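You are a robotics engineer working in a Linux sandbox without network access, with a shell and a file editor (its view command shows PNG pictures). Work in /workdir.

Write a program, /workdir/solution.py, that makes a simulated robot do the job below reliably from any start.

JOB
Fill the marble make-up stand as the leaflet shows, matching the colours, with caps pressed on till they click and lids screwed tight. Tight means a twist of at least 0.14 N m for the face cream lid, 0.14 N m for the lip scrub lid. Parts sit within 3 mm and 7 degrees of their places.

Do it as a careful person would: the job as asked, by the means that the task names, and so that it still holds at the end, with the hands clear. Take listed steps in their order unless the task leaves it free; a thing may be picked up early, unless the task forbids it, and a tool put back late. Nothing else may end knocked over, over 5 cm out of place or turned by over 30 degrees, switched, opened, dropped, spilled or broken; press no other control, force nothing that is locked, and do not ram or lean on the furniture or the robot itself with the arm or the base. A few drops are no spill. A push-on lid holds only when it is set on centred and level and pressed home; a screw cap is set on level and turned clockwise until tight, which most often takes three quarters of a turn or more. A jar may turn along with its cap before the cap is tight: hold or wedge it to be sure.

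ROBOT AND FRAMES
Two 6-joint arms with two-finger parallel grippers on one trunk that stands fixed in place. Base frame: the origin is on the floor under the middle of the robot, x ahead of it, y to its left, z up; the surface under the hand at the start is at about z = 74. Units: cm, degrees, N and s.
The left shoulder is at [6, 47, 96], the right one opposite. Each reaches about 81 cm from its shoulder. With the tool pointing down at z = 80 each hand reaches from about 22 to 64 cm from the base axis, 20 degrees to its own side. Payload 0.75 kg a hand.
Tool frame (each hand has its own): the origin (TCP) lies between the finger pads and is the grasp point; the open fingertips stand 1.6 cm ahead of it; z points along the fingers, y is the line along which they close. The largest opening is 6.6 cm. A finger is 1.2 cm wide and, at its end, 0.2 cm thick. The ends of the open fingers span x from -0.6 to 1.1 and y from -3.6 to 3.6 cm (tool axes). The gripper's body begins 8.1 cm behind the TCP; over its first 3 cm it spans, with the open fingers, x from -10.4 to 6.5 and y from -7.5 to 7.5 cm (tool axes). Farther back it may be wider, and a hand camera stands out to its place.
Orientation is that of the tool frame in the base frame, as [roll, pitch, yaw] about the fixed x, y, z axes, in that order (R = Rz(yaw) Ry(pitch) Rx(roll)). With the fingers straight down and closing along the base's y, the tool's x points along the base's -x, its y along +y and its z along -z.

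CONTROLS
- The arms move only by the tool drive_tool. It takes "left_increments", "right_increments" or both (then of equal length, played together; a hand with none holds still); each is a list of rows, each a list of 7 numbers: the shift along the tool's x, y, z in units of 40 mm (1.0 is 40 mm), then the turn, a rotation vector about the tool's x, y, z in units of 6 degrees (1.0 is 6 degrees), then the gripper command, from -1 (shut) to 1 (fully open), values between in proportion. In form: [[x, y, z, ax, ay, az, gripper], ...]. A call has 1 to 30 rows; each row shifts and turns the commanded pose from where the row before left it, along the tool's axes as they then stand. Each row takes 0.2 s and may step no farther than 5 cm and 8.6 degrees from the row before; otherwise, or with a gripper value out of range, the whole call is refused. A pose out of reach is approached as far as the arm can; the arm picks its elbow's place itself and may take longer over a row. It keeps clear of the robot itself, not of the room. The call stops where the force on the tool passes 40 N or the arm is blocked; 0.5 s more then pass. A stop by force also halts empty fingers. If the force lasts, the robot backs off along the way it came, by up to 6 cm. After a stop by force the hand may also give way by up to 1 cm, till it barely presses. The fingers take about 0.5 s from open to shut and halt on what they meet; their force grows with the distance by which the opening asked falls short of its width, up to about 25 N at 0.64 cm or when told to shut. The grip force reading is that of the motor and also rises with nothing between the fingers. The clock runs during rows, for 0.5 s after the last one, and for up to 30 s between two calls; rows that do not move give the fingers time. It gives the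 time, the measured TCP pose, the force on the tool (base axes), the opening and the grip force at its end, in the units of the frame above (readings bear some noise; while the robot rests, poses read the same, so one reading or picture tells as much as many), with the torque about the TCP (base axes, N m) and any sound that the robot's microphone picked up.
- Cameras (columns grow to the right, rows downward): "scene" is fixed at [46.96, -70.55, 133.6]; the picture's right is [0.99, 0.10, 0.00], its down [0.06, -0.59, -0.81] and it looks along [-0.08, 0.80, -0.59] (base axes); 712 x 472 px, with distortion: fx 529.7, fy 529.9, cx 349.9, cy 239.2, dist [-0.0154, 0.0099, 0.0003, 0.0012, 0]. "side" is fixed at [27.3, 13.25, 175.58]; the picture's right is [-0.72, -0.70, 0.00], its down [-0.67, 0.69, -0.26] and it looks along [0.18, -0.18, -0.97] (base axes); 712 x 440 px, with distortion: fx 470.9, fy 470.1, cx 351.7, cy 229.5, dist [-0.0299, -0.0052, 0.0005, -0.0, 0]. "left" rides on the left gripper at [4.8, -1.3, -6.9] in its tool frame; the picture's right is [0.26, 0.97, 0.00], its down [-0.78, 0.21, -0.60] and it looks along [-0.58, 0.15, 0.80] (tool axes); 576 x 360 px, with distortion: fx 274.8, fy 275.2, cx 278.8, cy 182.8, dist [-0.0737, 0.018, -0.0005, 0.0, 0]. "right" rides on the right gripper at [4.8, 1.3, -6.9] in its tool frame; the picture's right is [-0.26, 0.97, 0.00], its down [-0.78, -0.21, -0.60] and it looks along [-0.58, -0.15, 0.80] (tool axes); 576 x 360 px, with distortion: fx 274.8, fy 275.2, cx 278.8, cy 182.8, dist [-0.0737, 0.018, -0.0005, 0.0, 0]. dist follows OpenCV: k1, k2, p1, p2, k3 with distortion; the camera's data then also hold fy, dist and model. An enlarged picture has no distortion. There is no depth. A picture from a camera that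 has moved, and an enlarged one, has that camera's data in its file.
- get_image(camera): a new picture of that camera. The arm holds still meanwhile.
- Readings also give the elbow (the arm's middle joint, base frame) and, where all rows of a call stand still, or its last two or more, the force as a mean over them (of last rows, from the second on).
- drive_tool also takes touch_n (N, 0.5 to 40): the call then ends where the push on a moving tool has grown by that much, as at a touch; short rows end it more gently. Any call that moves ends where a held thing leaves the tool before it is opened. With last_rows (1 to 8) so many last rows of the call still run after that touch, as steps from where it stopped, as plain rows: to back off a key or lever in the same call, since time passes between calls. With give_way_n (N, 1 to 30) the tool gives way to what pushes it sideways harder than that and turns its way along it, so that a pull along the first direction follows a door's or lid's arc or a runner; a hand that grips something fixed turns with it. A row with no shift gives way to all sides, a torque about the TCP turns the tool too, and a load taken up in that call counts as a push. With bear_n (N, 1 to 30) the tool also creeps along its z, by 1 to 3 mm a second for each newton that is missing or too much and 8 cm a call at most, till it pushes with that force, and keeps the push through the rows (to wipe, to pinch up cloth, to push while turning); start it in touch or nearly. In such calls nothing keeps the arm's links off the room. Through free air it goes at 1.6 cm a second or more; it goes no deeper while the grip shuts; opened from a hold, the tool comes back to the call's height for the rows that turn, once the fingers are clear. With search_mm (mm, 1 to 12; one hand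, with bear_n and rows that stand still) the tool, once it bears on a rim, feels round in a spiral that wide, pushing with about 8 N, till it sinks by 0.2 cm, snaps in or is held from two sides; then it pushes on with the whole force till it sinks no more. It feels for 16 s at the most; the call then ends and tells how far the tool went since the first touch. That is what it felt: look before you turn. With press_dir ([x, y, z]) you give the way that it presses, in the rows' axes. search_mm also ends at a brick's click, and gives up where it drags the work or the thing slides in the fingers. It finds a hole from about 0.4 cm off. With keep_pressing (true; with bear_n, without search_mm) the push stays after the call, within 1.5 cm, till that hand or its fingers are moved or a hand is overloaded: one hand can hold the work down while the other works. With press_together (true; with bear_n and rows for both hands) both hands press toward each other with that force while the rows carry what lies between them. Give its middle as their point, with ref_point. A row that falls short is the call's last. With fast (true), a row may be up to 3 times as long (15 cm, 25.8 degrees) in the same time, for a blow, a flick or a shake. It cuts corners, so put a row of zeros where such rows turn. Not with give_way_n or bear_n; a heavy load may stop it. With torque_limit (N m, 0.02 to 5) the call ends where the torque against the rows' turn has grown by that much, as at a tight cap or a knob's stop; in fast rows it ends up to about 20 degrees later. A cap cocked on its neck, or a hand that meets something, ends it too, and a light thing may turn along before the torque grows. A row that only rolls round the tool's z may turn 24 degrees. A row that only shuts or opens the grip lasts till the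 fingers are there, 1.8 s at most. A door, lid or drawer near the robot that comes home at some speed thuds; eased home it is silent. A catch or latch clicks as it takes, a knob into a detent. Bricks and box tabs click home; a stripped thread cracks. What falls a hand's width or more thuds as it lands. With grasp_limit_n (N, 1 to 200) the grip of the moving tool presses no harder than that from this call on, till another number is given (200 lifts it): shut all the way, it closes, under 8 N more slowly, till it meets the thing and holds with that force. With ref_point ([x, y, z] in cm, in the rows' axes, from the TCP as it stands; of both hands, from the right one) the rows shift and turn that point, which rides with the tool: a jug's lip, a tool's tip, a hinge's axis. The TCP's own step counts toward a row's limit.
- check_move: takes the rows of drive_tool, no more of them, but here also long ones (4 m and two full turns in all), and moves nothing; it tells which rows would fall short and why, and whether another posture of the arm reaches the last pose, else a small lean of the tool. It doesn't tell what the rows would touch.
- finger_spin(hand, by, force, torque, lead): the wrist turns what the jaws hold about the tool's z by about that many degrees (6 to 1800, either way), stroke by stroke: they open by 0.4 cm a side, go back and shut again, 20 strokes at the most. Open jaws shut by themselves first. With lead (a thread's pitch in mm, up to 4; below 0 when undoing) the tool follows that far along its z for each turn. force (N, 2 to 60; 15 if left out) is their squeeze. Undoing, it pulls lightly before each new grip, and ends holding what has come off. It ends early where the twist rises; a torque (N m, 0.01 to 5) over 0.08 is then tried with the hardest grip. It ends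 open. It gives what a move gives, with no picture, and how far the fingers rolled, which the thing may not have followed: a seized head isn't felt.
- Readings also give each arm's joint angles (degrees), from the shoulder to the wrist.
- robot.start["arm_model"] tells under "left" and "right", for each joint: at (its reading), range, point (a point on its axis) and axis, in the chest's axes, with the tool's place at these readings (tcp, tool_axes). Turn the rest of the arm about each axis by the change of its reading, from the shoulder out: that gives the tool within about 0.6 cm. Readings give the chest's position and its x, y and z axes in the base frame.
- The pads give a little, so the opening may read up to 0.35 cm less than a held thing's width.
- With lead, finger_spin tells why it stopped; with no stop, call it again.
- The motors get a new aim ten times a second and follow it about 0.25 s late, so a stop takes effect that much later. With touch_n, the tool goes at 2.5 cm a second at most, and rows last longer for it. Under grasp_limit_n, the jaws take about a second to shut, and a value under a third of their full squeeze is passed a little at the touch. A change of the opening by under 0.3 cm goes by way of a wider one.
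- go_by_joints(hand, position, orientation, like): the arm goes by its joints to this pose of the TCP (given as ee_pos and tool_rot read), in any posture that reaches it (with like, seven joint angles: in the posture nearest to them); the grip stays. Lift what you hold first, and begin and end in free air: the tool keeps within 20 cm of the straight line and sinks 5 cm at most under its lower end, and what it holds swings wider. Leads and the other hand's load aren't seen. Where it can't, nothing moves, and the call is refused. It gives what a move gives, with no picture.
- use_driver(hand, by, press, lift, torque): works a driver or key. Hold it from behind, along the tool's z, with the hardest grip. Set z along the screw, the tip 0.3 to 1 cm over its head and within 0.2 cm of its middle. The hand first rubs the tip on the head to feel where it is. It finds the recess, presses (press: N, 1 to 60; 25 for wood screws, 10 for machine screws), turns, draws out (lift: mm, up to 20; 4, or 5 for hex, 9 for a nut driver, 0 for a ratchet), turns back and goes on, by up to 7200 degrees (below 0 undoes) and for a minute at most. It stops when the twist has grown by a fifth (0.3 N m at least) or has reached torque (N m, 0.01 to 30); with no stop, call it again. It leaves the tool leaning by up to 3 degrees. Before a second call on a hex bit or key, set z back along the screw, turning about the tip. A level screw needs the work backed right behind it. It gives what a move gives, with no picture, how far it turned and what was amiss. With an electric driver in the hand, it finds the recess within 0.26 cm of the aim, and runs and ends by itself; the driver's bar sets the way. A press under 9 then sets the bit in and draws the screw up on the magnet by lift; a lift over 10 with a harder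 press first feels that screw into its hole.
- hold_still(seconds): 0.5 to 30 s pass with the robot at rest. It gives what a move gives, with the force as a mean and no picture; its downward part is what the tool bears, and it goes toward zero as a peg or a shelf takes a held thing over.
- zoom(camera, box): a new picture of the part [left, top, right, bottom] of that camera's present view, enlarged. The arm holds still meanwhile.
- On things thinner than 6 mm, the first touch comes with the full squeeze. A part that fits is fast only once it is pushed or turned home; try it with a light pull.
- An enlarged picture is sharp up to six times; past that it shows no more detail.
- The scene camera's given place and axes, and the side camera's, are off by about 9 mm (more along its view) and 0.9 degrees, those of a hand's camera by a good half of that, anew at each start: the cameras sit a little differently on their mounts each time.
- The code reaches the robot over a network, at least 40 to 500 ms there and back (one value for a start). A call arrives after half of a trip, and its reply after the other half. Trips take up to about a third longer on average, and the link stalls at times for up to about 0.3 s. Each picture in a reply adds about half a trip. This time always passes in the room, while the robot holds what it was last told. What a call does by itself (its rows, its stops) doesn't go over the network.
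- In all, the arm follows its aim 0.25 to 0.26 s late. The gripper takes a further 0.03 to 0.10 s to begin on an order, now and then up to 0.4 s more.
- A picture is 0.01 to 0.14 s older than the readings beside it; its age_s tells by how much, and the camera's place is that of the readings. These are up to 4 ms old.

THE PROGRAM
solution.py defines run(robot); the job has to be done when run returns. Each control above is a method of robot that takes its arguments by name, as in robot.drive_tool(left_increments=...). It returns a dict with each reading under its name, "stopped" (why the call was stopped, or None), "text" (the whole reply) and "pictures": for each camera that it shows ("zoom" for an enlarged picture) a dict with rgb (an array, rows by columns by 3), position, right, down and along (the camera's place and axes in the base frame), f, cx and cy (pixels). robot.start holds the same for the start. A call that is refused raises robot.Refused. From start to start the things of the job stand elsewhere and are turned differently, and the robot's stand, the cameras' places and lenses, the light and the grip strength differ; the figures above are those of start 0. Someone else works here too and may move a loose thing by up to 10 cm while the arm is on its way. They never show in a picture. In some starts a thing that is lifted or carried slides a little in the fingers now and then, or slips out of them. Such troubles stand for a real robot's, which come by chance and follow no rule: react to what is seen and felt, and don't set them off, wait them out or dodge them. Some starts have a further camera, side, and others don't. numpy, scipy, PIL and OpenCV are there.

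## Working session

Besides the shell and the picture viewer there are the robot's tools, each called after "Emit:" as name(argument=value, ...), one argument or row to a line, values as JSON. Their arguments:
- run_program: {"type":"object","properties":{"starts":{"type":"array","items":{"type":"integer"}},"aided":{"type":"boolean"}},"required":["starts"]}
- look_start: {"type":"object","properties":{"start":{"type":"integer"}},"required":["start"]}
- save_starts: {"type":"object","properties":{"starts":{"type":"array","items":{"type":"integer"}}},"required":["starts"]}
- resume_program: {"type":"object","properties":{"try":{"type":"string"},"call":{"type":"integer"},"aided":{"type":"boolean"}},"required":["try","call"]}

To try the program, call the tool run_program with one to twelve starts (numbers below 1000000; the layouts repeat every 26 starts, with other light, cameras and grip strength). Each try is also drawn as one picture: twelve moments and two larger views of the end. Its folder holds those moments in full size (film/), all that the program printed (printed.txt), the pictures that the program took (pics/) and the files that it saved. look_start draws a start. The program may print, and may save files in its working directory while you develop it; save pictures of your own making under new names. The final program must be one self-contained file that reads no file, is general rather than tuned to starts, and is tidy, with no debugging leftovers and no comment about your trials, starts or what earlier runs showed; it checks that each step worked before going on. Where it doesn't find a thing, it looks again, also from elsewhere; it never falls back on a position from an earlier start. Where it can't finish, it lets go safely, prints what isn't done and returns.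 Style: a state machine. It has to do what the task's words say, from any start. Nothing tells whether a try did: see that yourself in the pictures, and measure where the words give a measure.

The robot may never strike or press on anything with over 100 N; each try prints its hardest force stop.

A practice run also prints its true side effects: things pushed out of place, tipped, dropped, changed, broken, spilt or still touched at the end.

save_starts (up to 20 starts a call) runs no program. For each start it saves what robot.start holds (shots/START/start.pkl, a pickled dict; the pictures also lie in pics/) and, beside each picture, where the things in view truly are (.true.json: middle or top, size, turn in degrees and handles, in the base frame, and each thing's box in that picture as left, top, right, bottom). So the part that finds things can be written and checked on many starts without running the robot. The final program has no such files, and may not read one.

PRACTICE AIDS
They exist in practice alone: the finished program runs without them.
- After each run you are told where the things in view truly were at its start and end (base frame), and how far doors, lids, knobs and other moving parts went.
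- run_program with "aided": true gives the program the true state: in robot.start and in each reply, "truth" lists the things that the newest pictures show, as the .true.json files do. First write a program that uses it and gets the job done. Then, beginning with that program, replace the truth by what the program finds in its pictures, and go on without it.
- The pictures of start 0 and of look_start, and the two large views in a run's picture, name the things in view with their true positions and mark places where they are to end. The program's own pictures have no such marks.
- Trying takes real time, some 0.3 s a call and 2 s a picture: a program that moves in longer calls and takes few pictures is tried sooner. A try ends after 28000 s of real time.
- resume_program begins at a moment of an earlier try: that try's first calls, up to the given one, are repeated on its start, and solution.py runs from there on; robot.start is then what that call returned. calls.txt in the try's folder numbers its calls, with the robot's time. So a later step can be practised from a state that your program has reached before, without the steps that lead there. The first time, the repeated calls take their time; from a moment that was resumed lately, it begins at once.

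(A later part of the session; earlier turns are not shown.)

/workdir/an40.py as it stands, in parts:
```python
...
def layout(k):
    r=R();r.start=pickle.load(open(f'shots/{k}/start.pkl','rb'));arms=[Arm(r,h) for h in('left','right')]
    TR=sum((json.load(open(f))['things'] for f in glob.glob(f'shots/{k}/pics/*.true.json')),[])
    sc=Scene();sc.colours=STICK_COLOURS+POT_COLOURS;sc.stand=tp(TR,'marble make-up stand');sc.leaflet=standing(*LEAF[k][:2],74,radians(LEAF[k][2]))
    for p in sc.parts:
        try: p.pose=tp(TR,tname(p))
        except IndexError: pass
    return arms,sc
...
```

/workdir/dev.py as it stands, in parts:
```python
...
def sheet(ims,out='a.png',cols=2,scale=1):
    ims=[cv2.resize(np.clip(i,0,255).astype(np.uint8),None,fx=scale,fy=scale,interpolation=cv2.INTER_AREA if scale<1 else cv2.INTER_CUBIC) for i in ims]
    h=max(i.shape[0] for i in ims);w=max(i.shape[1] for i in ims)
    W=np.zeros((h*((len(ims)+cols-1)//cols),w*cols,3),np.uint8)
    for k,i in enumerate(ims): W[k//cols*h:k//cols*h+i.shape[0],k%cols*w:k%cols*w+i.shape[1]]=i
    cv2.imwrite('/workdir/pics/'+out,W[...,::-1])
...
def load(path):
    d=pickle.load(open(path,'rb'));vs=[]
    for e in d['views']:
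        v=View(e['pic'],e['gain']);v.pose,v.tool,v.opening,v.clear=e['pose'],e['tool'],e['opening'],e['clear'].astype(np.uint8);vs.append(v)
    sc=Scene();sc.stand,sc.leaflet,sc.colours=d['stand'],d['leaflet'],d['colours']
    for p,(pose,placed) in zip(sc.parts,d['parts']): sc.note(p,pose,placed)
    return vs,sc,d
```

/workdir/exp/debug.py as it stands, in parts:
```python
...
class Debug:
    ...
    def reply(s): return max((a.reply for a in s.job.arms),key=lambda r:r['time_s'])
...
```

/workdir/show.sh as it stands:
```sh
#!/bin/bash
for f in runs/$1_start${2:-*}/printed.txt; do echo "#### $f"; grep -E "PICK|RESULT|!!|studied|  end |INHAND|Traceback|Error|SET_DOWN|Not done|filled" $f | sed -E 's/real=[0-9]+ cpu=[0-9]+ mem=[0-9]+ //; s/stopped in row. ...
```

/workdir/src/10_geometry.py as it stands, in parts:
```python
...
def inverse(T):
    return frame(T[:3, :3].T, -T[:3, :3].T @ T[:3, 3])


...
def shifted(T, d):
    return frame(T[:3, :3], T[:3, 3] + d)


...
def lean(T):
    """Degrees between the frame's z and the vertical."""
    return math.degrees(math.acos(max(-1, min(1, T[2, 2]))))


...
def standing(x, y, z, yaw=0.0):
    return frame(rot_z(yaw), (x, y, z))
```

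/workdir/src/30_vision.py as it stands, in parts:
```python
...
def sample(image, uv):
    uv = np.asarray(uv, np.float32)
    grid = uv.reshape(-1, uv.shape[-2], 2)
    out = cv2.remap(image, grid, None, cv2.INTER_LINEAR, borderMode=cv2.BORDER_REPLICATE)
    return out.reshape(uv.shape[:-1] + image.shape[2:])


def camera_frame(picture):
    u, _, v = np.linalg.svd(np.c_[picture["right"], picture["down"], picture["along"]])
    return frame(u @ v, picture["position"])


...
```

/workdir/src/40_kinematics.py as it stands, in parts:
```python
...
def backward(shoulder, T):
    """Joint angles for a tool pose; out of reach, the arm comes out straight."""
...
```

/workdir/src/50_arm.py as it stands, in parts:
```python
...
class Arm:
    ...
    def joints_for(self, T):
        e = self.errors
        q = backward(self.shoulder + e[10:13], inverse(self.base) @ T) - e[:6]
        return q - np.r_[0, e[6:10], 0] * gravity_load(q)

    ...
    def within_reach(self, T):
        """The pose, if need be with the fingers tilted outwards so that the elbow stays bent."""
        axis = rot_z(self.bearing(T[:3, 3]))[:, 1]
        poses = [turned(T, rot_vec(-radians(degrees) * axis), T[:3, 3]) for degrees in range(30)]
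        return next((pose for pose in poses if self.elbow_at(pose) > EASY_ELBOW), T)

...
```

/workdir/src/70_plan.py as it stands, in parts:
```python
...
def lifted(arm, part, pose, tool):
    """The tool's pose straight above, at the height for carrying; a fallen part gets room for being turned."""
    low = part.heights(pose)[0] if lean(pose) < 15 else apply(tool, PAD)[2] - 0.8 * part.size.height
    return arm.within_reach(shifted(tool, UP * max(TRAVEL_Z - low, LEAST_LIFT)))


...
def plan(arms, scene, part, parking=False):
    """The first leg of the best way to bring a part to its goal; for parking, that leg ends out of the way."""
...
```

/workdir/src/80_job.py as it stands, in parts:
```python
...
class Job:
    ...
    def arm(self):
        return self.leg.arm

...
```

```bash
cd /workdir && W=200 ./show.sh 018 33 | tail -70; ls runs/018_start33 | head -80; wc -l runs/018_start33/calls.txt
```

```text
#### runs/018_start33/printed.txt
== t=193.7 PICK yellow pot at [63.5 28.5 73.9] lean 0 left cost 10.2 tilt 10 grip 2.6 halt (array([37.5, 1.5, 74. ]), 0)
 ~~ 249.9 CARRY INHAND lip scrub pot [168.7 140.8 84.2] [58.6, 35.6, 76.1] tilt 90 op 0.0 stop LEFT (INJECTED) 
!! carry, yellow pot: LEFT (INJECTED)
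 studied yellow pot 4 0.83 0.83 [58.4 36.5 76.1] lean 90 yaw -66 TRUE [58.6, 35.6, 76.1] foot 74.0 tilt 90 yaw 114.0 d4
 studied pink lipstick 4 0.83 0.83 [55. 28.9 77.2] lean 0 yaw 63 TRUE [55.0, 28.1, 77.2] foot 74.0 tilt 0 yaw -7.0 d7
== t=364.1 PICK yellow pot at [57.6 38.2 76.1] lean 90 left cost 13.1 tilt 10 grip 2.6 halt (array([31.4, 0.6, 76.1]), 90)
 studied yellow pot 4 0.84 0.84 [33.1 1.4 76.2] lean 90 yaw 30 TRUE [32.8, 1.0, 76.1] foot 74.0 tilt 90 yaw -151.0 d17
== t=509.8 PICK yellow pot at [31.5 0.5 76.2] lean 90 left cost 9.0 tilt -40 grip 2.6 halt None
RESULT yellow pot placed troubles 2 (array([55.1, 1.1, 77.6]), 0) TRUE [54.7, 0.2, 77.6] foot 75.8 tilt 0 yaw -85.0
== t=606.0 PICK yellow lid at [ 58.6 -29.2 74. ] lean 0 right cost 5.2 tilt 30 grip 1.15 halt None
 ~~ 658.5 CARRY INHAND lip scrub lid [168.9 25.9 44.6] [47.6, -16.5, 74.7] tilt 180 op 0.01 stop LEFT (INJECTED) 
!! carry, yellow lid: LEFT (INJECTED)
 studied yellow lid 4 0.94 0.94 [ 48.2 -15.8 74.9] lean 0 yaw 28 TRUE [47.6, -16.5, 74.7] foot 74.0 tilt 180 yaw -10.0 d27
 end 0.77 d31
== t=737.3 PICK yellow lid at [ 48.2 -15.8 75.6] lean 180 right cost 23.4 tilt -45 grip 0.35 halt (array([37.9, 0.9, 76. ]), 90)
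 studied yellow lid 4 0.96 0.96 [38.1 2. 76. ] lean 90 yaw 119 TRUE [37.8, 1.5, 75.9] foot 73.5 tilt 90 yaw -152.0 d37
 end 0.17 d38
 end 0.58 d39
== t=920.4 PICK yellow lid at [38.5 1.4 76. ] lean 90 left cost 9.5 tilt 30 grip 1.15 halt None
 ~~ 986.7 CARRY INHAND lip scrub lid [ 0.3 13.8 -4.4] [54.0, 0.8, 85.8] tilt 8 op 3.72 stop None 
!! tighten, yellow lid: the fingers haven't got it
!! tighten, yellow lid: the fingers haven't got it
!! tighten, yellow lid: the fingers haven't got it
!! tighten, yellow lid: the fingers haven't got it
!! tighten, yellow lid: the fingers haven't got it
!! tighten, yellow lid: the fingers haven't got it
!! tighten, yellow lid: the fingers haven't got it
!! tighten, yellow lid: the fingers haven't got it
!! tighten, yellow lid: the fingers haven't got it
!! tighten, yellow lid: the fingers haven't got it
!! check, yellow lid: it isn't seated
RESULT yellow lid FAILED troubles 13 (array([54.7, 0.9, 80. ]), 7) TRUE [54.3, 0.1, 80.0] foot 78.6 tilt 19 yaw -80.0
== t=2548.7 PICK purple lipstick at [43.7 25.9 74.1] lean 0 left cost 6.2 tilt 35 grip 4.3 halt None
!! pick, purple lipstick: the fingers meet something
 studied purple lipstick 4 0.78 0.78 [43.6 25.9 77.2] lean 0 yaw 46 TRUE [43.6, 25.2, 77.2] foot 74.0 tilt 0 yaw -104.0 d48
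== t=2659.5 PICK purple lipstick at [43.6 25.9 74.1] lean 0 left cost 6.3 tilt 35 grip 4.3 halt None
!! pick, purple lipstick: the fingers meet something
 studied purple lipstick 4 0.79 0.79 [43.6 25.9 77.2] lean 0 yaw 27 TRUE [43.6, 25.2, 77.2] foot 74.0 tilt 0 yaw -104.0 d54
== t=2773.9 PICK purple lipstick at [43.6 25.9 74.1] lean 0 left cost 6.1 tilt 35 grip 4.3 halt None
!! pick, purple lipstick: the fingers meet something
 studied purple lipstick 4 0.79 0.79 [43.6 25.9 77.2] lean 0 yaw 45 TRUE [43.6, 25.2, 77.2] foot 74.0 tilt 0 yaw -104.0 d60
== t=2888.3 PICK purple lipstick at [43.6 25.9 74.1] lean 0 left cost 6.2 tilt 35 grip 4.3 halt None
!! pick, purple lipstick: the fingers meet something
 studied purple lipstick 4 0.78 0.78 [43.6 25.9 77.2] lean 0 yaw 40 TRUE [43.6, 25.2, 77.2] foot 74.0 tilt 0 yaw -104.0 d66
== t=3000.6 PICK purple lipstick at [43.6 25.9 74.1] lean 0 left cost 6.0 tilt 35 grip 4.3 halt None
!! pick, purple lipstick: the fingers meet something
 studied purple lipstick 4 0.79 0.79 [43.6 25.9 77.2] lean 0 yaw 22 TRUE [43.6, 25.2, 77.2] foot 74.0 tilt 0 yaw -104.0 d72
== t=3112.7 PICK purple lipstick at [43.6 25.9 74.1] lean 0 left cost 6.1 tilt 35 grip 4.3 halt None
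!! pick, purple lipstick: the fingers meet something
 studied purple lipstick 4 0.79 0.79 [43.6 25.9 77.2] lean 0 yaw 2 TRUE [43.6, 25.2, 77.2] foot 74.0 tilt 0 yaw -104.0 d78
== t=3226.0 PICK purple lipstick at [43.6 25.9 74.1] lean 0 left cost 6.1 tilt 35 grip 4.3 halt None
!! pick, purple lipstick: the fingers meet something
 studied purple lipstick 4 0.78 0.78 [43.6 25.9 77.3] lean 0 yaw 42 TRUE [43.6, 25.2, 77.2] foot 74.0 tilt 0 yaw -104.0 d84
RESULT purple lipstick FAILED troubles 7 (array([43.6, 25.9, 77.3]), 0) TRUE [43.6, 25.2, 77.2] foot 74.0 tilt 0 yaw -104.0
Not done: red lipstick, orange lipstick, pink lipstick, purple lipstick, brown lipstick, red cap, orange cap, pink cap, purple cap, brown cap, teal pot, teal lid, yellow lid, brush
calls.txt
d001_seen_yellow_pot.jpg
d002_seen_yellow_pot.jpg
d003_seen_yellow_pot.jpg
d004_study_yellow_pot.jpg
d005_seen_pink_lipstick.jpg
d006_seen_teal_lid.jpg
d007_study_pink_lipstick.jpg
d008_seen_red_lipstick.jpg
d009_seen_purple_lipstick.jpg
d010_seen_yellow_pot.jpg
d011_seen_teal_lid.jpg
d012_seen_yellow_pot.jpg
d013_seen_yellow_pot.jpg
d014_seen_yellow_pot.jpg
d015_held_yellow_pot.jpg
d016_held_yellow_pot.jpg
d017_study_yellow_pot.jpg
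d018_seen_yellow_pot.jpg
d019_seen_yellow_pot.jpg
d020_seen_yellow_pot.jpg
d021_held_yellow_pot.jpg
d022_held_yellow_pot.jpg
d023_seat_yellow_pot.jpg
d024_seen_yellow_lid.jpg
d025_seen_yellow_lid.jpg
d026_seen_yellow_lid.jpg
d027_study_yellow_lid.jpg
d028_seen_red_cap.jpg
d029_seen_orange_cap.jpg
d030_seen_brown_cap.jpg
d031_end_yellow_lid.jpg
d032_seen_yellow_lid.jpg
d033_seen_yellow_lid.jpg
d034_seen_yellow_lid.jpg
d035_held_yellow_lid.jpg
d036_held_yellow_lid.jpg
d037_study_yellow_lid.jpg
d038_end_yellow_lid.jpg
d039_end_yellow_lid.jpg
d040_seen_yellow_lid.jpg
d041_seen_yellow_lid.jpg
d042_seen_yellow_lid.jpg
d043_held_yellow_lid.jpg
d044_held_yellow_lid.jpg
d045_seat_yellow_lid.jpg
d046_seen_purple_lipstick.jpg
d047_seen_purple_lipstick.jpg
d048_study_purple_lipstick.jpg
d049_seen_red_lipstick.jpg
d050_seen_pink_lipstick.jpg
d051_seen_brown_lipstick.jpg
d052_seen_purple_lipstick.jpg
d053_seen_purple_lipstick.jpg
d054_study_purple_lipstick.jpg
d055_seen_red_lipstick.jpg
d056_seen_pink_lipstick.jpg
d057_seen_brown_lipstick.jpg
d058_seen_purple_lipstick.jpg
d059_seen_purple_lipstick.jpg
d060_study_purple_lipstick.jpg
d061_seen_red_lipstick.jpg
d062_seen_pink_lipstick.jpg
d063_seen_brown_lipstick.jpg
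d064_seen_purple_lipstick.jpg
d065_seen_purple_lipstick.jpg
d066_study_purple_lipstick.jpg
d067_seen_red_lipstick.jpg
d068_seen_pink_lipstick.jpg
d069_seen_brown_lipstick.jpg
d070_seen_purple_lipstick.jpg
d071_seen_purple_lipstick.jpg
d072_study_purple_lipstick.jpg
d073_seen_red_lipstick.jpg
d074_seen_pink_lipstick.jpg
d075_seen_brown_lipstick.jpg
d076_seen_purple_lipstick.jpg
d077_seen_purple_lipstick.jpg
d078_study_purple_lipstick.jpg
d079_seen_red_lipstick.jpg
2373 runs/018_start33/calls.txt
```

```bash
cd /workdir && grep -n "" runs/018_start33/calls.txt | sed -n '1700,1760p' | cut -c1-260; grep -n -A12 "t=2548.7" runs/018_start33/printed.txt | cut -c1-250; ls runs/018_start33 | grep -v "^d0"; ls runs/018_start33/pics | tail -5
```

```text
1700:1700 2500.3 s drive_tool
1701:1701 2501.4 s drive_tool
1702:1702 2502.5 s drive_tool
1703:1703 2503.6 s drive_tool
1704:1704 2504.6 s drive_tool
1705:1705 2505.7 s drive_tool
1706:1706 2506.8 s drive_tool
1707:1707 2507.9 s drive_tool
1708:1708 2508.9 s drive_tool
1709:1709 2510.0 s drive_tool
1710:1710 2511.1 s drive_tool
1711:1711 2512.2 s drive_tool
1712:1712 2513.3 s drive_tool
1713:1713 2514.3 s drive_tool
1714:1714 2515.4 s drive_tool
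1715:1715 2516.5 s drive_tool
1716:1716 2517.6 s drive_tool
1717:1717 2518.7 s drive_tool
1718:1718 2519.8 s drive_tool
1719:1719 2520.9 s drive_tool
1720:1720 2522.1 s drive_tool
1721:1721 2523.2 s drive_tool
1722:1722 2524.3 s drive_tool
1723:1723 2530.7 s drive_tool
1724:1724 2532.9 s drive_tool
1725:1725 2535.1 s drive_tool
1726:1726 2536.5 s drive_tool
1727:1727 2536.7 s zoom
1728:1728 2541.3 s drive_tool
1729:1729 2546.5 s drive_tool
1730:1730 2546.6 s zoom
1731:1731 2548.7 s drive_tool
1732:1732 2555.4 s drive_tool
1733:1733 2558.5 s drive_tool
1734:1734 2559.4 s drive_tool
1735:1735 2559.6 s zoom
1736:1736 2560.8 s drive_tool
1737:1737 2561.9 s drive_tool
1738:1738 2562.1 s zoom
1739:1739 2563.2 s drive_tool
1740:1740 2564.1 s drive_tool
1741:1741 2565.0 s drive_tool
1742:1742 2565.9 s drive_tool
1743:1743 2566.8 s drive_tool
1744:1744 2567.7 s drive_tool
1745:1745 2568.6 s drive_tool
1746:1746 2569.5 s drive_tool
1747:1747 2570.4 s drive_tool
1748:1748 2571.3 s drive_tool
1749:1749 2572.2 s drive_tool
1750:1750 2573.0 s drive_tool
1751:1751 2573.9 s drive_tool
1752:1752 2574.8 s drive_tool
1753:1753 2575.7 s drive_tool
1754:1754 2576.6 s drive_tool
1755:1755 2577.4 s drive_tool
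1756:1756 2578.3 s drive_tool
1757:1757 2579.2 s drive_tool
1758:1758 2580.1 s drive_tool
1759:1759 2581.0 s drive_tool
1760:1760 2582.0 s drive_tool
171:== t=2548.7 real=2420 cpu=134 mem=349 PICK purple lipstick at [43.7 25.9 74.1] lean 0 left cost 6.2 tilt 35 grip 4.3 halt None
172-    seen 0.75 [ 0.7 -1.  -0. ] d46
173-    seen 0.75 [-0.6  0.6  0. ] d47
174-!!  pick, purple lipstick: the fingers meet something
175-== 2625.6 RECOVER purple lipstick TRUE [43.6, 25.2, 77.2] foot 74.0 tilt 0 yaw -104.0
176-== 2627.3 SEARCH purple lipstick TRUE [43.6, 25.2, 77.2] foot 74.0 tilt 0 yaw -104.0
177-    found purple lipstick 0.69 [43.7 25.9 77.1] lean 0 err 0.67 TRUE [43.6, 25.2, 77.2] foot 74.0 tilt 0 yaw -104.0
178-== 2628.8 EXAMINE purple lipstick TRUE [43.6, 25.2, 77.2] foot 74.0 tilt 0 yaw -104.0
179-    studied purple lipstick 4 0.78 0.78 [43.6 25.9 77.2] lean 0 yaw 46 TRUE [43.6, 25.2, 77.2] foot 74.0 tilt 0 yaw -104.0 d48
180-    seen 0.78 [-0.4  0.1  0.5] d49
181-    seen 0.79 [-0.4  0.2  0.4] d50
182-    seen 0.77 [-0.3  0.4  0.2] d51
183-== t=2659.5 real=2525 cpu=143 mem=349 PICK purple lipstick at [43.6 25.9 74.1] lean 0 left cost 6.3 tilt 35 grip 4.3 halt None
calls.txt
d31_end.pkl
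d38_end.pkl
d39_end.pkl
film
film.png
pics
printed.txt
solution.py
views01.pkl
456_zoom.png
458_zoom.json
458_zoom.png
459_zoom.json
459_zoom.png
```

```bash
cd /workdir && grep -c zoom runs/018_start33/calls.txt; awk '$4=="zoom"{n++; if($1>=1720 && $1<1900) print n,$0}' runs/018_start33/calls.txt; ls runs/018_start33/pics | head -20; ls runs/018_start33/pics | wc -l; cat runs/018_start33/pics/459_zoom.json; cat dev.py | head -60; cat an40.py
```

```text
151
101 1727 2536.7 s zoom
102 1730 2546.6 s zoom
103 1735 2559.6 s zoom
104 1738 2562.1 s zoom
105 1811 2629.0 s zoom
106 1814 2638.4 s zoom
107 1818 2650.6 s zoom
108 1820 2653.1 s zoom
109 1823 2659.7 s zoom
110 1826 2671.9 s zoom
111 1829 2674.4 s zoom
000_left.json
000_left.png
000_right.json
000_right.png
000_scene.json
000_scene.png
000_side.json
000_side.png
005_zoom.json
005_zoom.png
007_zoom.json
007_zoom.png
010_zoom.json
010_zoom.png
014_zoom.json
014_zoom.png
017_zoom.json
017_zoom.png
019_zoom.json
019_zoom.png
310
{"position": [52.42, -21.38, 97.42], "right": [-0.9671, 0.2424, 0.0775], "down": [0.1695, 0.3867, 0.9065], "along": [0.1897, 0.8898, -0.415], "f": 665.3, "cx": 240.6, "cy": 383.4, "age_s": 0.016}import glob,pickle,time,json,sys
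for _f in sorted(glob.glob('/workdir/src/*.py')): exec(compile(open(_f).read(),_f,'exec'))
np.set_printoptions(precision=2,suppress=True,linewidth=170)
def pics(run,tag=None,cam=None):
    return [e for e in pickle.load(open(f'/workdir/runs/{run}/log.pkl','rb'))['log'] if e['kind']=='pic' and (tag is None or e['tag']==tag) and (cam is None or e['cam']==cam)]
def sheet(ims,out='a.png',cols=2,scale=1):
    ims=[cv2.resize(np.clip(i,0,255).astype(np.uint8),None,fx=scale,fy=scale,interpolation=cv2.INTER_AREA if scale<1 else cv2.INTER_CUBIC) for i in ims]
    h=max(i.shape[0] for i in ims);w=max(i.shape[1] for i in ims)
    W=np.zeros((h*((len(ims)+cols-1)//cols),w*cols,3),np.uint8)
    for k,i in enumerate(ims): W[k//cols*h:k//cols*h+i.shape[0],k%cols*w:k%cols*w+i.shape[1]]=i
    cv2.imwrite('/workdir/pics/'+out,W[...,::-1])
def rpy(a): return Rotation.from_euler('xyz',a,degrees=True).as_matrix()
def true_pose(e,name):
    t=[t for t in e['truth'] if t['name']==name or (name=='stand' and 'stand' in t['name'])][0]
    return standing(t['centre'][0],t['centre'][1],t['foot_top_z'][0],radians(t['yaw']))
def draw(v,shape,T,im=None,col=(0,255,0)):
    im=np.clip(v.rgb*v.gain*1.3,0,255).astype(np.uint8).copy() if im is None else im
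    for p in shape:
        P=apply(T,p.points)
        if P[:,2].min()<.5: continue
        uv,h=v.outline(P); cv2.polylines(im,[np.round(uv[h]*16).astype(np.int32)],True,col,1,cv2.LINE_AA,4)
    return im
def load_views(run,tag=None):
    log,TR=pickle.load(open(f'/workdir/runs/{run}/log.pkl','rb'))[:2];out=[]
    for e in log:
        if tag and not tag(e['tag']): continue
        v=View(e['pic'],e['gain']);v.pose,v.tool,v.opening,v.tag,v.side,v.truth=e['pose'],e['tool'],e['opening'],e['tag'],e['side'],e['truth']
        v.clear=1-v.cover(finger_shape(v.opening),inverse(e['mount']),grow=int(v.f/90)).astype(np.float32);out.append(v)
    return out,TR
def tp(T,name):
    t=[t for t in T if t['name']==name][0];return standing(t['centre'][0],t['centre'][1],t['foot_top_z'][0],radians(t['yaw']))
def kc(name):
    w=name.split()
    if 'brush' in name: return 'brush','black'
    if w[-1] in('pot','lid'): return w[-1],'teal' if w[0]=='face' else 'yellow'
    return w[-1],w[0]
PAL=dict(table=(60,80,140),grey=(200,200,200),black=(0,0,0),teal=(0,200,180),purple=(140,0,200),pink=(255,150,200),red=(255,0,0),orange=(255,140,0),brown=(110,60,20),yellow=(255,255,0))
def classes(v): return sum(v.maps[k][...,None].astype(np.float32)*np.array(c) for k,c in PAL.items())*(.5+.5*v.clear[...,None])
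PAL['dim']=(110,110,110)
def tname(p):
    pre={'teal':'face cream','yellow':'lip scrub'}
    return 'powder brush' if p.kind=='brush' else f'{pre[p.colour]} {p.kind}' if p.colour in pre else f'{p.colour} lipstick'+(' cap' if p.kind=='cap' else '')

class _D:
    def __getattr__(s,n): return lambda *a,**k: None
DEBUG=_D()
def load(path):
    d=pickle.load(open(path,'rb'));vs=[]
    for e in d['views']:
        v=View(e['pic'],e['gain']);v.pose,v.tool,v.opening,v.clear=e['pose'],e['tool'],e['opening'],e['clear'].astype(np.uint8);vs.append(v)
    sc=Scene();sc.stand,sc.leaflet,sc.colours=d['stand'],d['leaflet'],d['colours']
    for p,(pose,placed) in zip(sc.parts,d['parts']): sc.note(p,pose,placed)
    return vs,sc,d
from dev import *
class R: pass
LEAF={0:(70.2,10.6,-75),1:(68,15,-92.5),2:(71.7,1,-87),3:(73.4,1,-87),4:(72.8,11.5,-76),5:(70.1,8.6,-85),6:(74.6,0,-83),7:(73.5,8.8,-91),8:(73,9,-85),9:(70.2,14,-81),10:(76.4,5.7,-88),11:(75.9,12.5,-94),12:(70.4,14,-86)}
def layout(k):
    r=R();r.start=pickle.load(open(f'shots/{k}/start.pkl','rb'));arms=[Arm(r,h) for h in('left','right')]
    TR=sum((json.load(open(f))['things'] for f in glob.glob(f'shots/{k}/pics/*.true.json')),[])
    sc=Scene();sc.colours=STICK_COLOURS+POT_COLOURS;sc.stand=tp(TR,'marble make-up stand');sc.leaflet=standing(*LEAF[k][:2],74,radians(LEAF[k][2]))
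    for p in sc.parts:
        try: p.pose=tp(TR,tname(p))
        except IndexError: pass
    return arms,sc
def sim(k,prep=None):
    arms,sc=layout(k);t0=time.time();out=[]
    if prep: prep(sc)
    job=Job.__new__(Job);job.arms,job.scene,job.part=arms,sc,None
    for n in range(60):
        leg=job.next_leg()
        if leg is None: break
        p=job.part=leg.part;tl=np.degrees(np.arctan2(-(leg.pick[2,0]),-leg.pick[2,2]))
        out.append(p.colour[:3]+p.kind[:3]+f':{leg.arm.side[0]}{tl:.0f}'+(f'({leg.cost:.0f})' if leg.halt is None else f'>{leg.halt[0,3]:.0f},{leg.halt[1,3]:.0f}'+'L'*int(lying(leg.halt))))
        sc.note(p,sc.goal_of(p) if leg.halt is None else leg.halt,leg.halt is None)
    print(k,' '.join(out),'UNDONE',[p.name for p in sc.parts if not p.placed],round(time.time()-t0),flush=True)
if __name__=='__main__':
  for k in map(int,sys.argv[1:]): sim(k)
```

```bash
cd /workdir && cat > an50.py <<'E'
from an40 import *
arms,sc=layout(7)
fs=sorted(glob.glob('runs/018_start33/pics/*_zoom.json'))
a=arms[0]
for n in (101,102,103,104,105,110,111):
    j=json.load(open(fs[n-1]));T=camera_frame(j)@inverse(a.seat);q=backward(a.shoulder,T)
    print(n,fs[n-1][-14:],T[:3,3],np.degrees(q),'tilt',180-lean(T))
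d=pickle.load(open('runs/018_start33/views01.pkl','rb'))
sc.stand,sc.leaflet,sc.colours=d['stand'],d['leaflet'],d['colours']
p=sc.parts[3];p.pose=standing(43.7,25.9,74.1)
leg=plan(arms,sc,p);print(leg.cost,leg.arm.side,leg.pick,np.degrees(leg.arm.joints_for(leg.pick)))
ab=lifted(a,p,p.pose,leg.pick);print(ab[:3,3],np.degrees(a.joints_for(ab)))
ab2=a.within_reach(shifted(ab,-3*ab[:3,2]));print(ab2[:3,3],np.degrees(a.joints_for(ab2)))
E
python3 an50.py
```

```text
101 2357_zoom.json [37.32 27.03 92.75] [-30.69   0.34 116.97  -4.47  50.23  -5.11] tilt 13.010786148081507
102 2360_zoom.json [37.25 26.77 92.79] [-31.1    0.33 116.92  -4.47  50.08  -5.12] tilt 13.201921762808496
103 /236_zoom.json [30.7   4.44 89.84] [-59.94  24.68  87.4    0.14  57.9  -11.77] tilt 10.030369635015404
104 /240_zoom.json [35.01  9.38 89.24] [-42.36  18.44 104.62 -37.74  42.55  75.94] tilt 31.781031359540066
105 2434_zoom.json [37.11 25.89 97.32] [-32.07  -1.24 109.16  -4.52  61.39  -6.25] tilt 11.46550360520078
110 2447_zoom.json [38.15 28.97 92.58] [-27.49   0.1  117.59  -4.38  50.03  -5.07] tilt 12.808984038254124
111 /247_zoom.json [34.14  1.47 81.56] [-44.65  53.7   60.37 -39.9   80.26 -63.79] tilt 40.590159660311116
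5.167440471716577 left [[ 0.28  0.94 -0.2  43.77]
 [ 0.77 -0.34 -0.54 26.1 ]
 [-0.57  0.   -0.82 79.23]
 [ 0.    0.    0.    1.  ]] [-13.68  34.95 101.07 -42.87  56.93 124.56]
[43.77 26.1  90.13] [-13.68  22.35  97.64 -37.57  69.22 112.97]
[44.36 27.72 92.58] [-11.41  20.56  95.24 -36.2   73.78 112.01]
```

```bash
cd /workdir && sed -i "s|fs=sorted(glob.glob('runs/018_start33/pics/\*_zoom.json'))|fs=sorted(glob.glob('runs/018_start33/pics/*_zoom.json'),key=lambda f:int(f.split('/')[-1].split('_')[0]))|; s/for n in (101,102,103,104,105,110,111)/for n in (99,100,101,102,103,104,105,106,107,108,109,110,111)/" an50.py && python3 an50.py | head -13
```

```text
99 /458_zoom.json [54.11  0.63 83.12] [-53.37  52.71  68.54  76.78  34.16  81.2 ] tilt 57.38567941527285
100 /459_zoom.json [ 54.07 -13.84  93.71] [ -56.3    68.64   11.23   21.4   121.49 -108.43] tilt 29.136337502046132
101 1797_zoom.json [54.14  1.29 88.86] [-42.71  45.02  61.01  -4.55  36.66 -21.31] tilt 37.47276927087532
102 1800_zoom.json [46.39 -4.94 91.08] [-60.75  67.69  11.23  29.57  93.26 -58.61] tilt 30.339077223124946
103 1805_zoom.json [38.84 39.53 99.65] [-10.27  -6.96 110.57  -4.6   70.11  -5.2 ] tilt 7.667834521172352
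104 1808_zoom.json [38.8  39.2  99.51] [-10.87  -6.77 110.63  -4.56  69.93  -5.13] tilt 7.58549406900508
105 1881_zoom.json [37.75 28.79 99.73] [-27.64  -4.22 107.8   -4.45  65.86  -5.91] tilt 11.36410192917242
106 1884_zoom.json [36.37 14.75 87.14] [ -62.21   32.47   88.46   37.35   77.23 -107.49] tilt 38.86553609335746
107 1888_zoom.json [33.89 33.29 98.75] [-21.86 -14.66 120.84  -7.64  62.39 -12.67] tilt 13.444526309502095
108 1890_zoom.json [38.87 29.7  93.52] [-25.78   0.56 114.81  -4.59  53.84  -9.36] tilt 11.487204779581788
109 1893_zoom.json [38.42 28.66 92.71] [-27.73   0.53 116.81  -4.36  50.17  -5.18] tilt 13.010674437609197
110 1897_zoom.json [37.72 27.01 93.26] [-30.41   0.46 115.73  -4.44  51.28  -5.2 ] tilt 13.07619680463739
111 1900_zoom.json [37.77 26.73 93.31] [-30.71   0.49 115.67  -4.51  50.82  -5.17] tilt 13.568688565814853
```

```bash
cd /workdir && cat > an51.py <<'E'
from an40 import *
arms,sc=layout(7)
for a in arms:
    print(a.side,np.degrees(a.q),a.reply[a.side+'_joint angles'])
    print(a.reply['arm_model'][a.side]['range'])
print([k for k in arms[0].reply])
E
python3 an51.py; cat ed.py; ls runs/018_*/d*_end.pkl; grep -h "  end " runs/018_*/printed.txt | tr '\n' ';'
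```

```text
left [-52.07  17.88  70.24  -0.07  93.08 -51.87] [52.0, 17.8, 0.0, 70.3, 0.1, 93.1, 51.8]
[[-175.0, 175.0], [-104.0, 70.0], [0.0, 0.0], [2.0, 178.0], [-175.0, 175.0], [-105.0, 126.0], [-175.0, 175.0]]
right [51.46 14.13 76.67 -0.08 90.41 51.25] [51.5, 14.2, 0.0, 76.5, -0.1, 90.6, 51.2]
[[-175.0, 175.0], [-104.0, 70.0], [0.0, 0.0], [2.0, 178.0], [-175.0, 175.0], [-105.0, 126.0], [-175.0, 175.0]]
['stopped', 'text', 'time_s', 'left_ee_pos', 'left_tool_rot', 'left_contact_force', 'left_torque', 'left_opening', 'left_grip_force', 'left_joint angles', 'left_elbow', 'right_ee_pos', 'right_tool_rot', 'right_contact_force', 'right_torque', 'right_opening', 'right_grip_force', 'right_joint angles', 'right_elbow', 'chest position', 'chest axes', 'pictures', 'arm_model']
def sub(p,*pairs):
    p='/workdir/'+p;s=open(p).read()
    for a,b in pairs:
        assert a in s,(p,a)
        s=s.replace(a,b)
    open(p,'w').write(s)
def cut(p,a,b,new):
    p='/workdir/'+p;s=open(p).read();i=s.index(a);j=s.index(b,i) if b else len(s)
    open(p,'w').write(s[:i]+new+s[j:])
runs/018_start26/d25_end.pkl
runs/018_start28/d18_end.pkl
runs/018_start28/d25_end.pkl
runs/018_start28/d32_end.pkl
runs/018_start28/d33_end.pkl
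runs/018_start28/d34_end.pkl
runs/018_start30/d19_end.pkl
runs/018_start33/d31_end.pkl
runs/018_start33/d38_end.pkl
runs/018_start33/d39_end.pkl
runs/018_start35/d27_end.pkl
runs/018_start36/d19_end.pkl
runs/018_start37/d18_end.pkl
runs/018_start37/d19_end.pkl
runs/018_start37/d20_end.pkl
runs/018_start37/d27_end.pkl
runs/018_start38/d31_end.pkl
runs/018_start38/d32_end.pkl
runs/018_start38/d44_end.pkl
runs/018_start38/d45_end.pkl
    end 0.02 d25;    end 0.50 d18;    end 0.10 d25;    end 0.20 d32;    end 0.19 d33;    end 0.83 d34;    end 0.02 d19;    end 0.77 d31;    end 0.17 d38;    end 0.58 d39;    end 0.01 d27;    end 0.01 d19;    end 0.09 d18;    end [] d19;    end 0.57 d20;    end 0.11 d27;    end 0.13 d31;    end 0.32 d32;    end 0.14 d44;    end 0.41 d45;
```

```bash
cd /workdir && cat > an52.py <<'E'
from dev import *
OPEN={'28/d18','28/d34','33/d31','33/d39','37/d20','38/d45'}
ims=[]
x,y=np.meshgrid(*[np.linspace(-1,1,41)]*2)
for f in sorted(glob.glob('runs/018_*/d*_end.pkl')):
    d=pickle.load(open(f,'rb'));n=f[14:20]
    im=sample(cv2.GaussianBlur(d['rgb'],(0,0),1),d['uv'])*d['gain']
    sh=np.log(im.sum(axis=2)+24)
    res=[]
    for a,b in itertools.product(np.linspace(-.2,.2,5),repeat=2):
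        m=np.hypot(x-a,y-b)<.7
        A=np.c_[np.ones(m.sum()),x[m],y[m]];r=sh[m]-A@np.linalg.lstsq(A,sh[m],rcond=None)[0]
        res.append((np.ptp(np.percentile(sh[m],(10,90))),np.ptp(np.percentile(r,(10,90))),np.ptp(np.percentile(r,(25,75))),np.ptp(np.percentile(sh[m],(25,75)))))
    print(n,'OPEN ' if n in OPEN else 'close',np.min(res,axis=0))
    t=cv2.resize(np.clip(im*1.4,0,255).astype(np.uint8),(164,164));cv2.putText(t,n,(2,12),0,.45,(0,255,0) if n in OPEN else (255,255,255),1);ims.append(t)
sheet(ims,'ends.png',7)
E
python3 an52.py
```

```text
26/d25 close [0.02 0.02 0.01 0.01]
28/d18 OPEN  [0.5  0.43 0.25 0.3 ]
28/d25 close [0.1  0.04 0.02 0.04]
28/d32 close [0.2  0.04 0.02 0.1 ]
28/d33 close [0.19 0.04 0.02 0.11]
28/d34 OPEN  [0.83 0.63 0.33 0.47]
30/d19 close [0.02 0.02 0.01 0.01]
33/d31 OPEN  [0.77 0.58 0.32 0.38]
33/d38 close [0.17 0.03 0.02 0.08]
33/d39 OPEN  [0.58 0.57 0.29 0.27]
35/d27 close [0.01 0.01 0.01 0.  ]
36/d19 close [0.01 0.01 0.   0.  ]
37/d18 close [0.09 0.03 0.02 0.04]
37/d19 close [1.47 0.92 0.55 1.2 ]
37/d20 OPEN  [0.57 0.23 0.13 0.25]
37/d27 close [0.11 0.04 0.02 0.06]
38/d31 close [0.13 0.06 0.03 0.07]
38/d32 close [0.32 0.18 0.09 0.19]
38/d44 close [0.14 0.03 0.01 0.06]
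38/d45 OPEN  [0.41 0.39 0.24 0.28]
```

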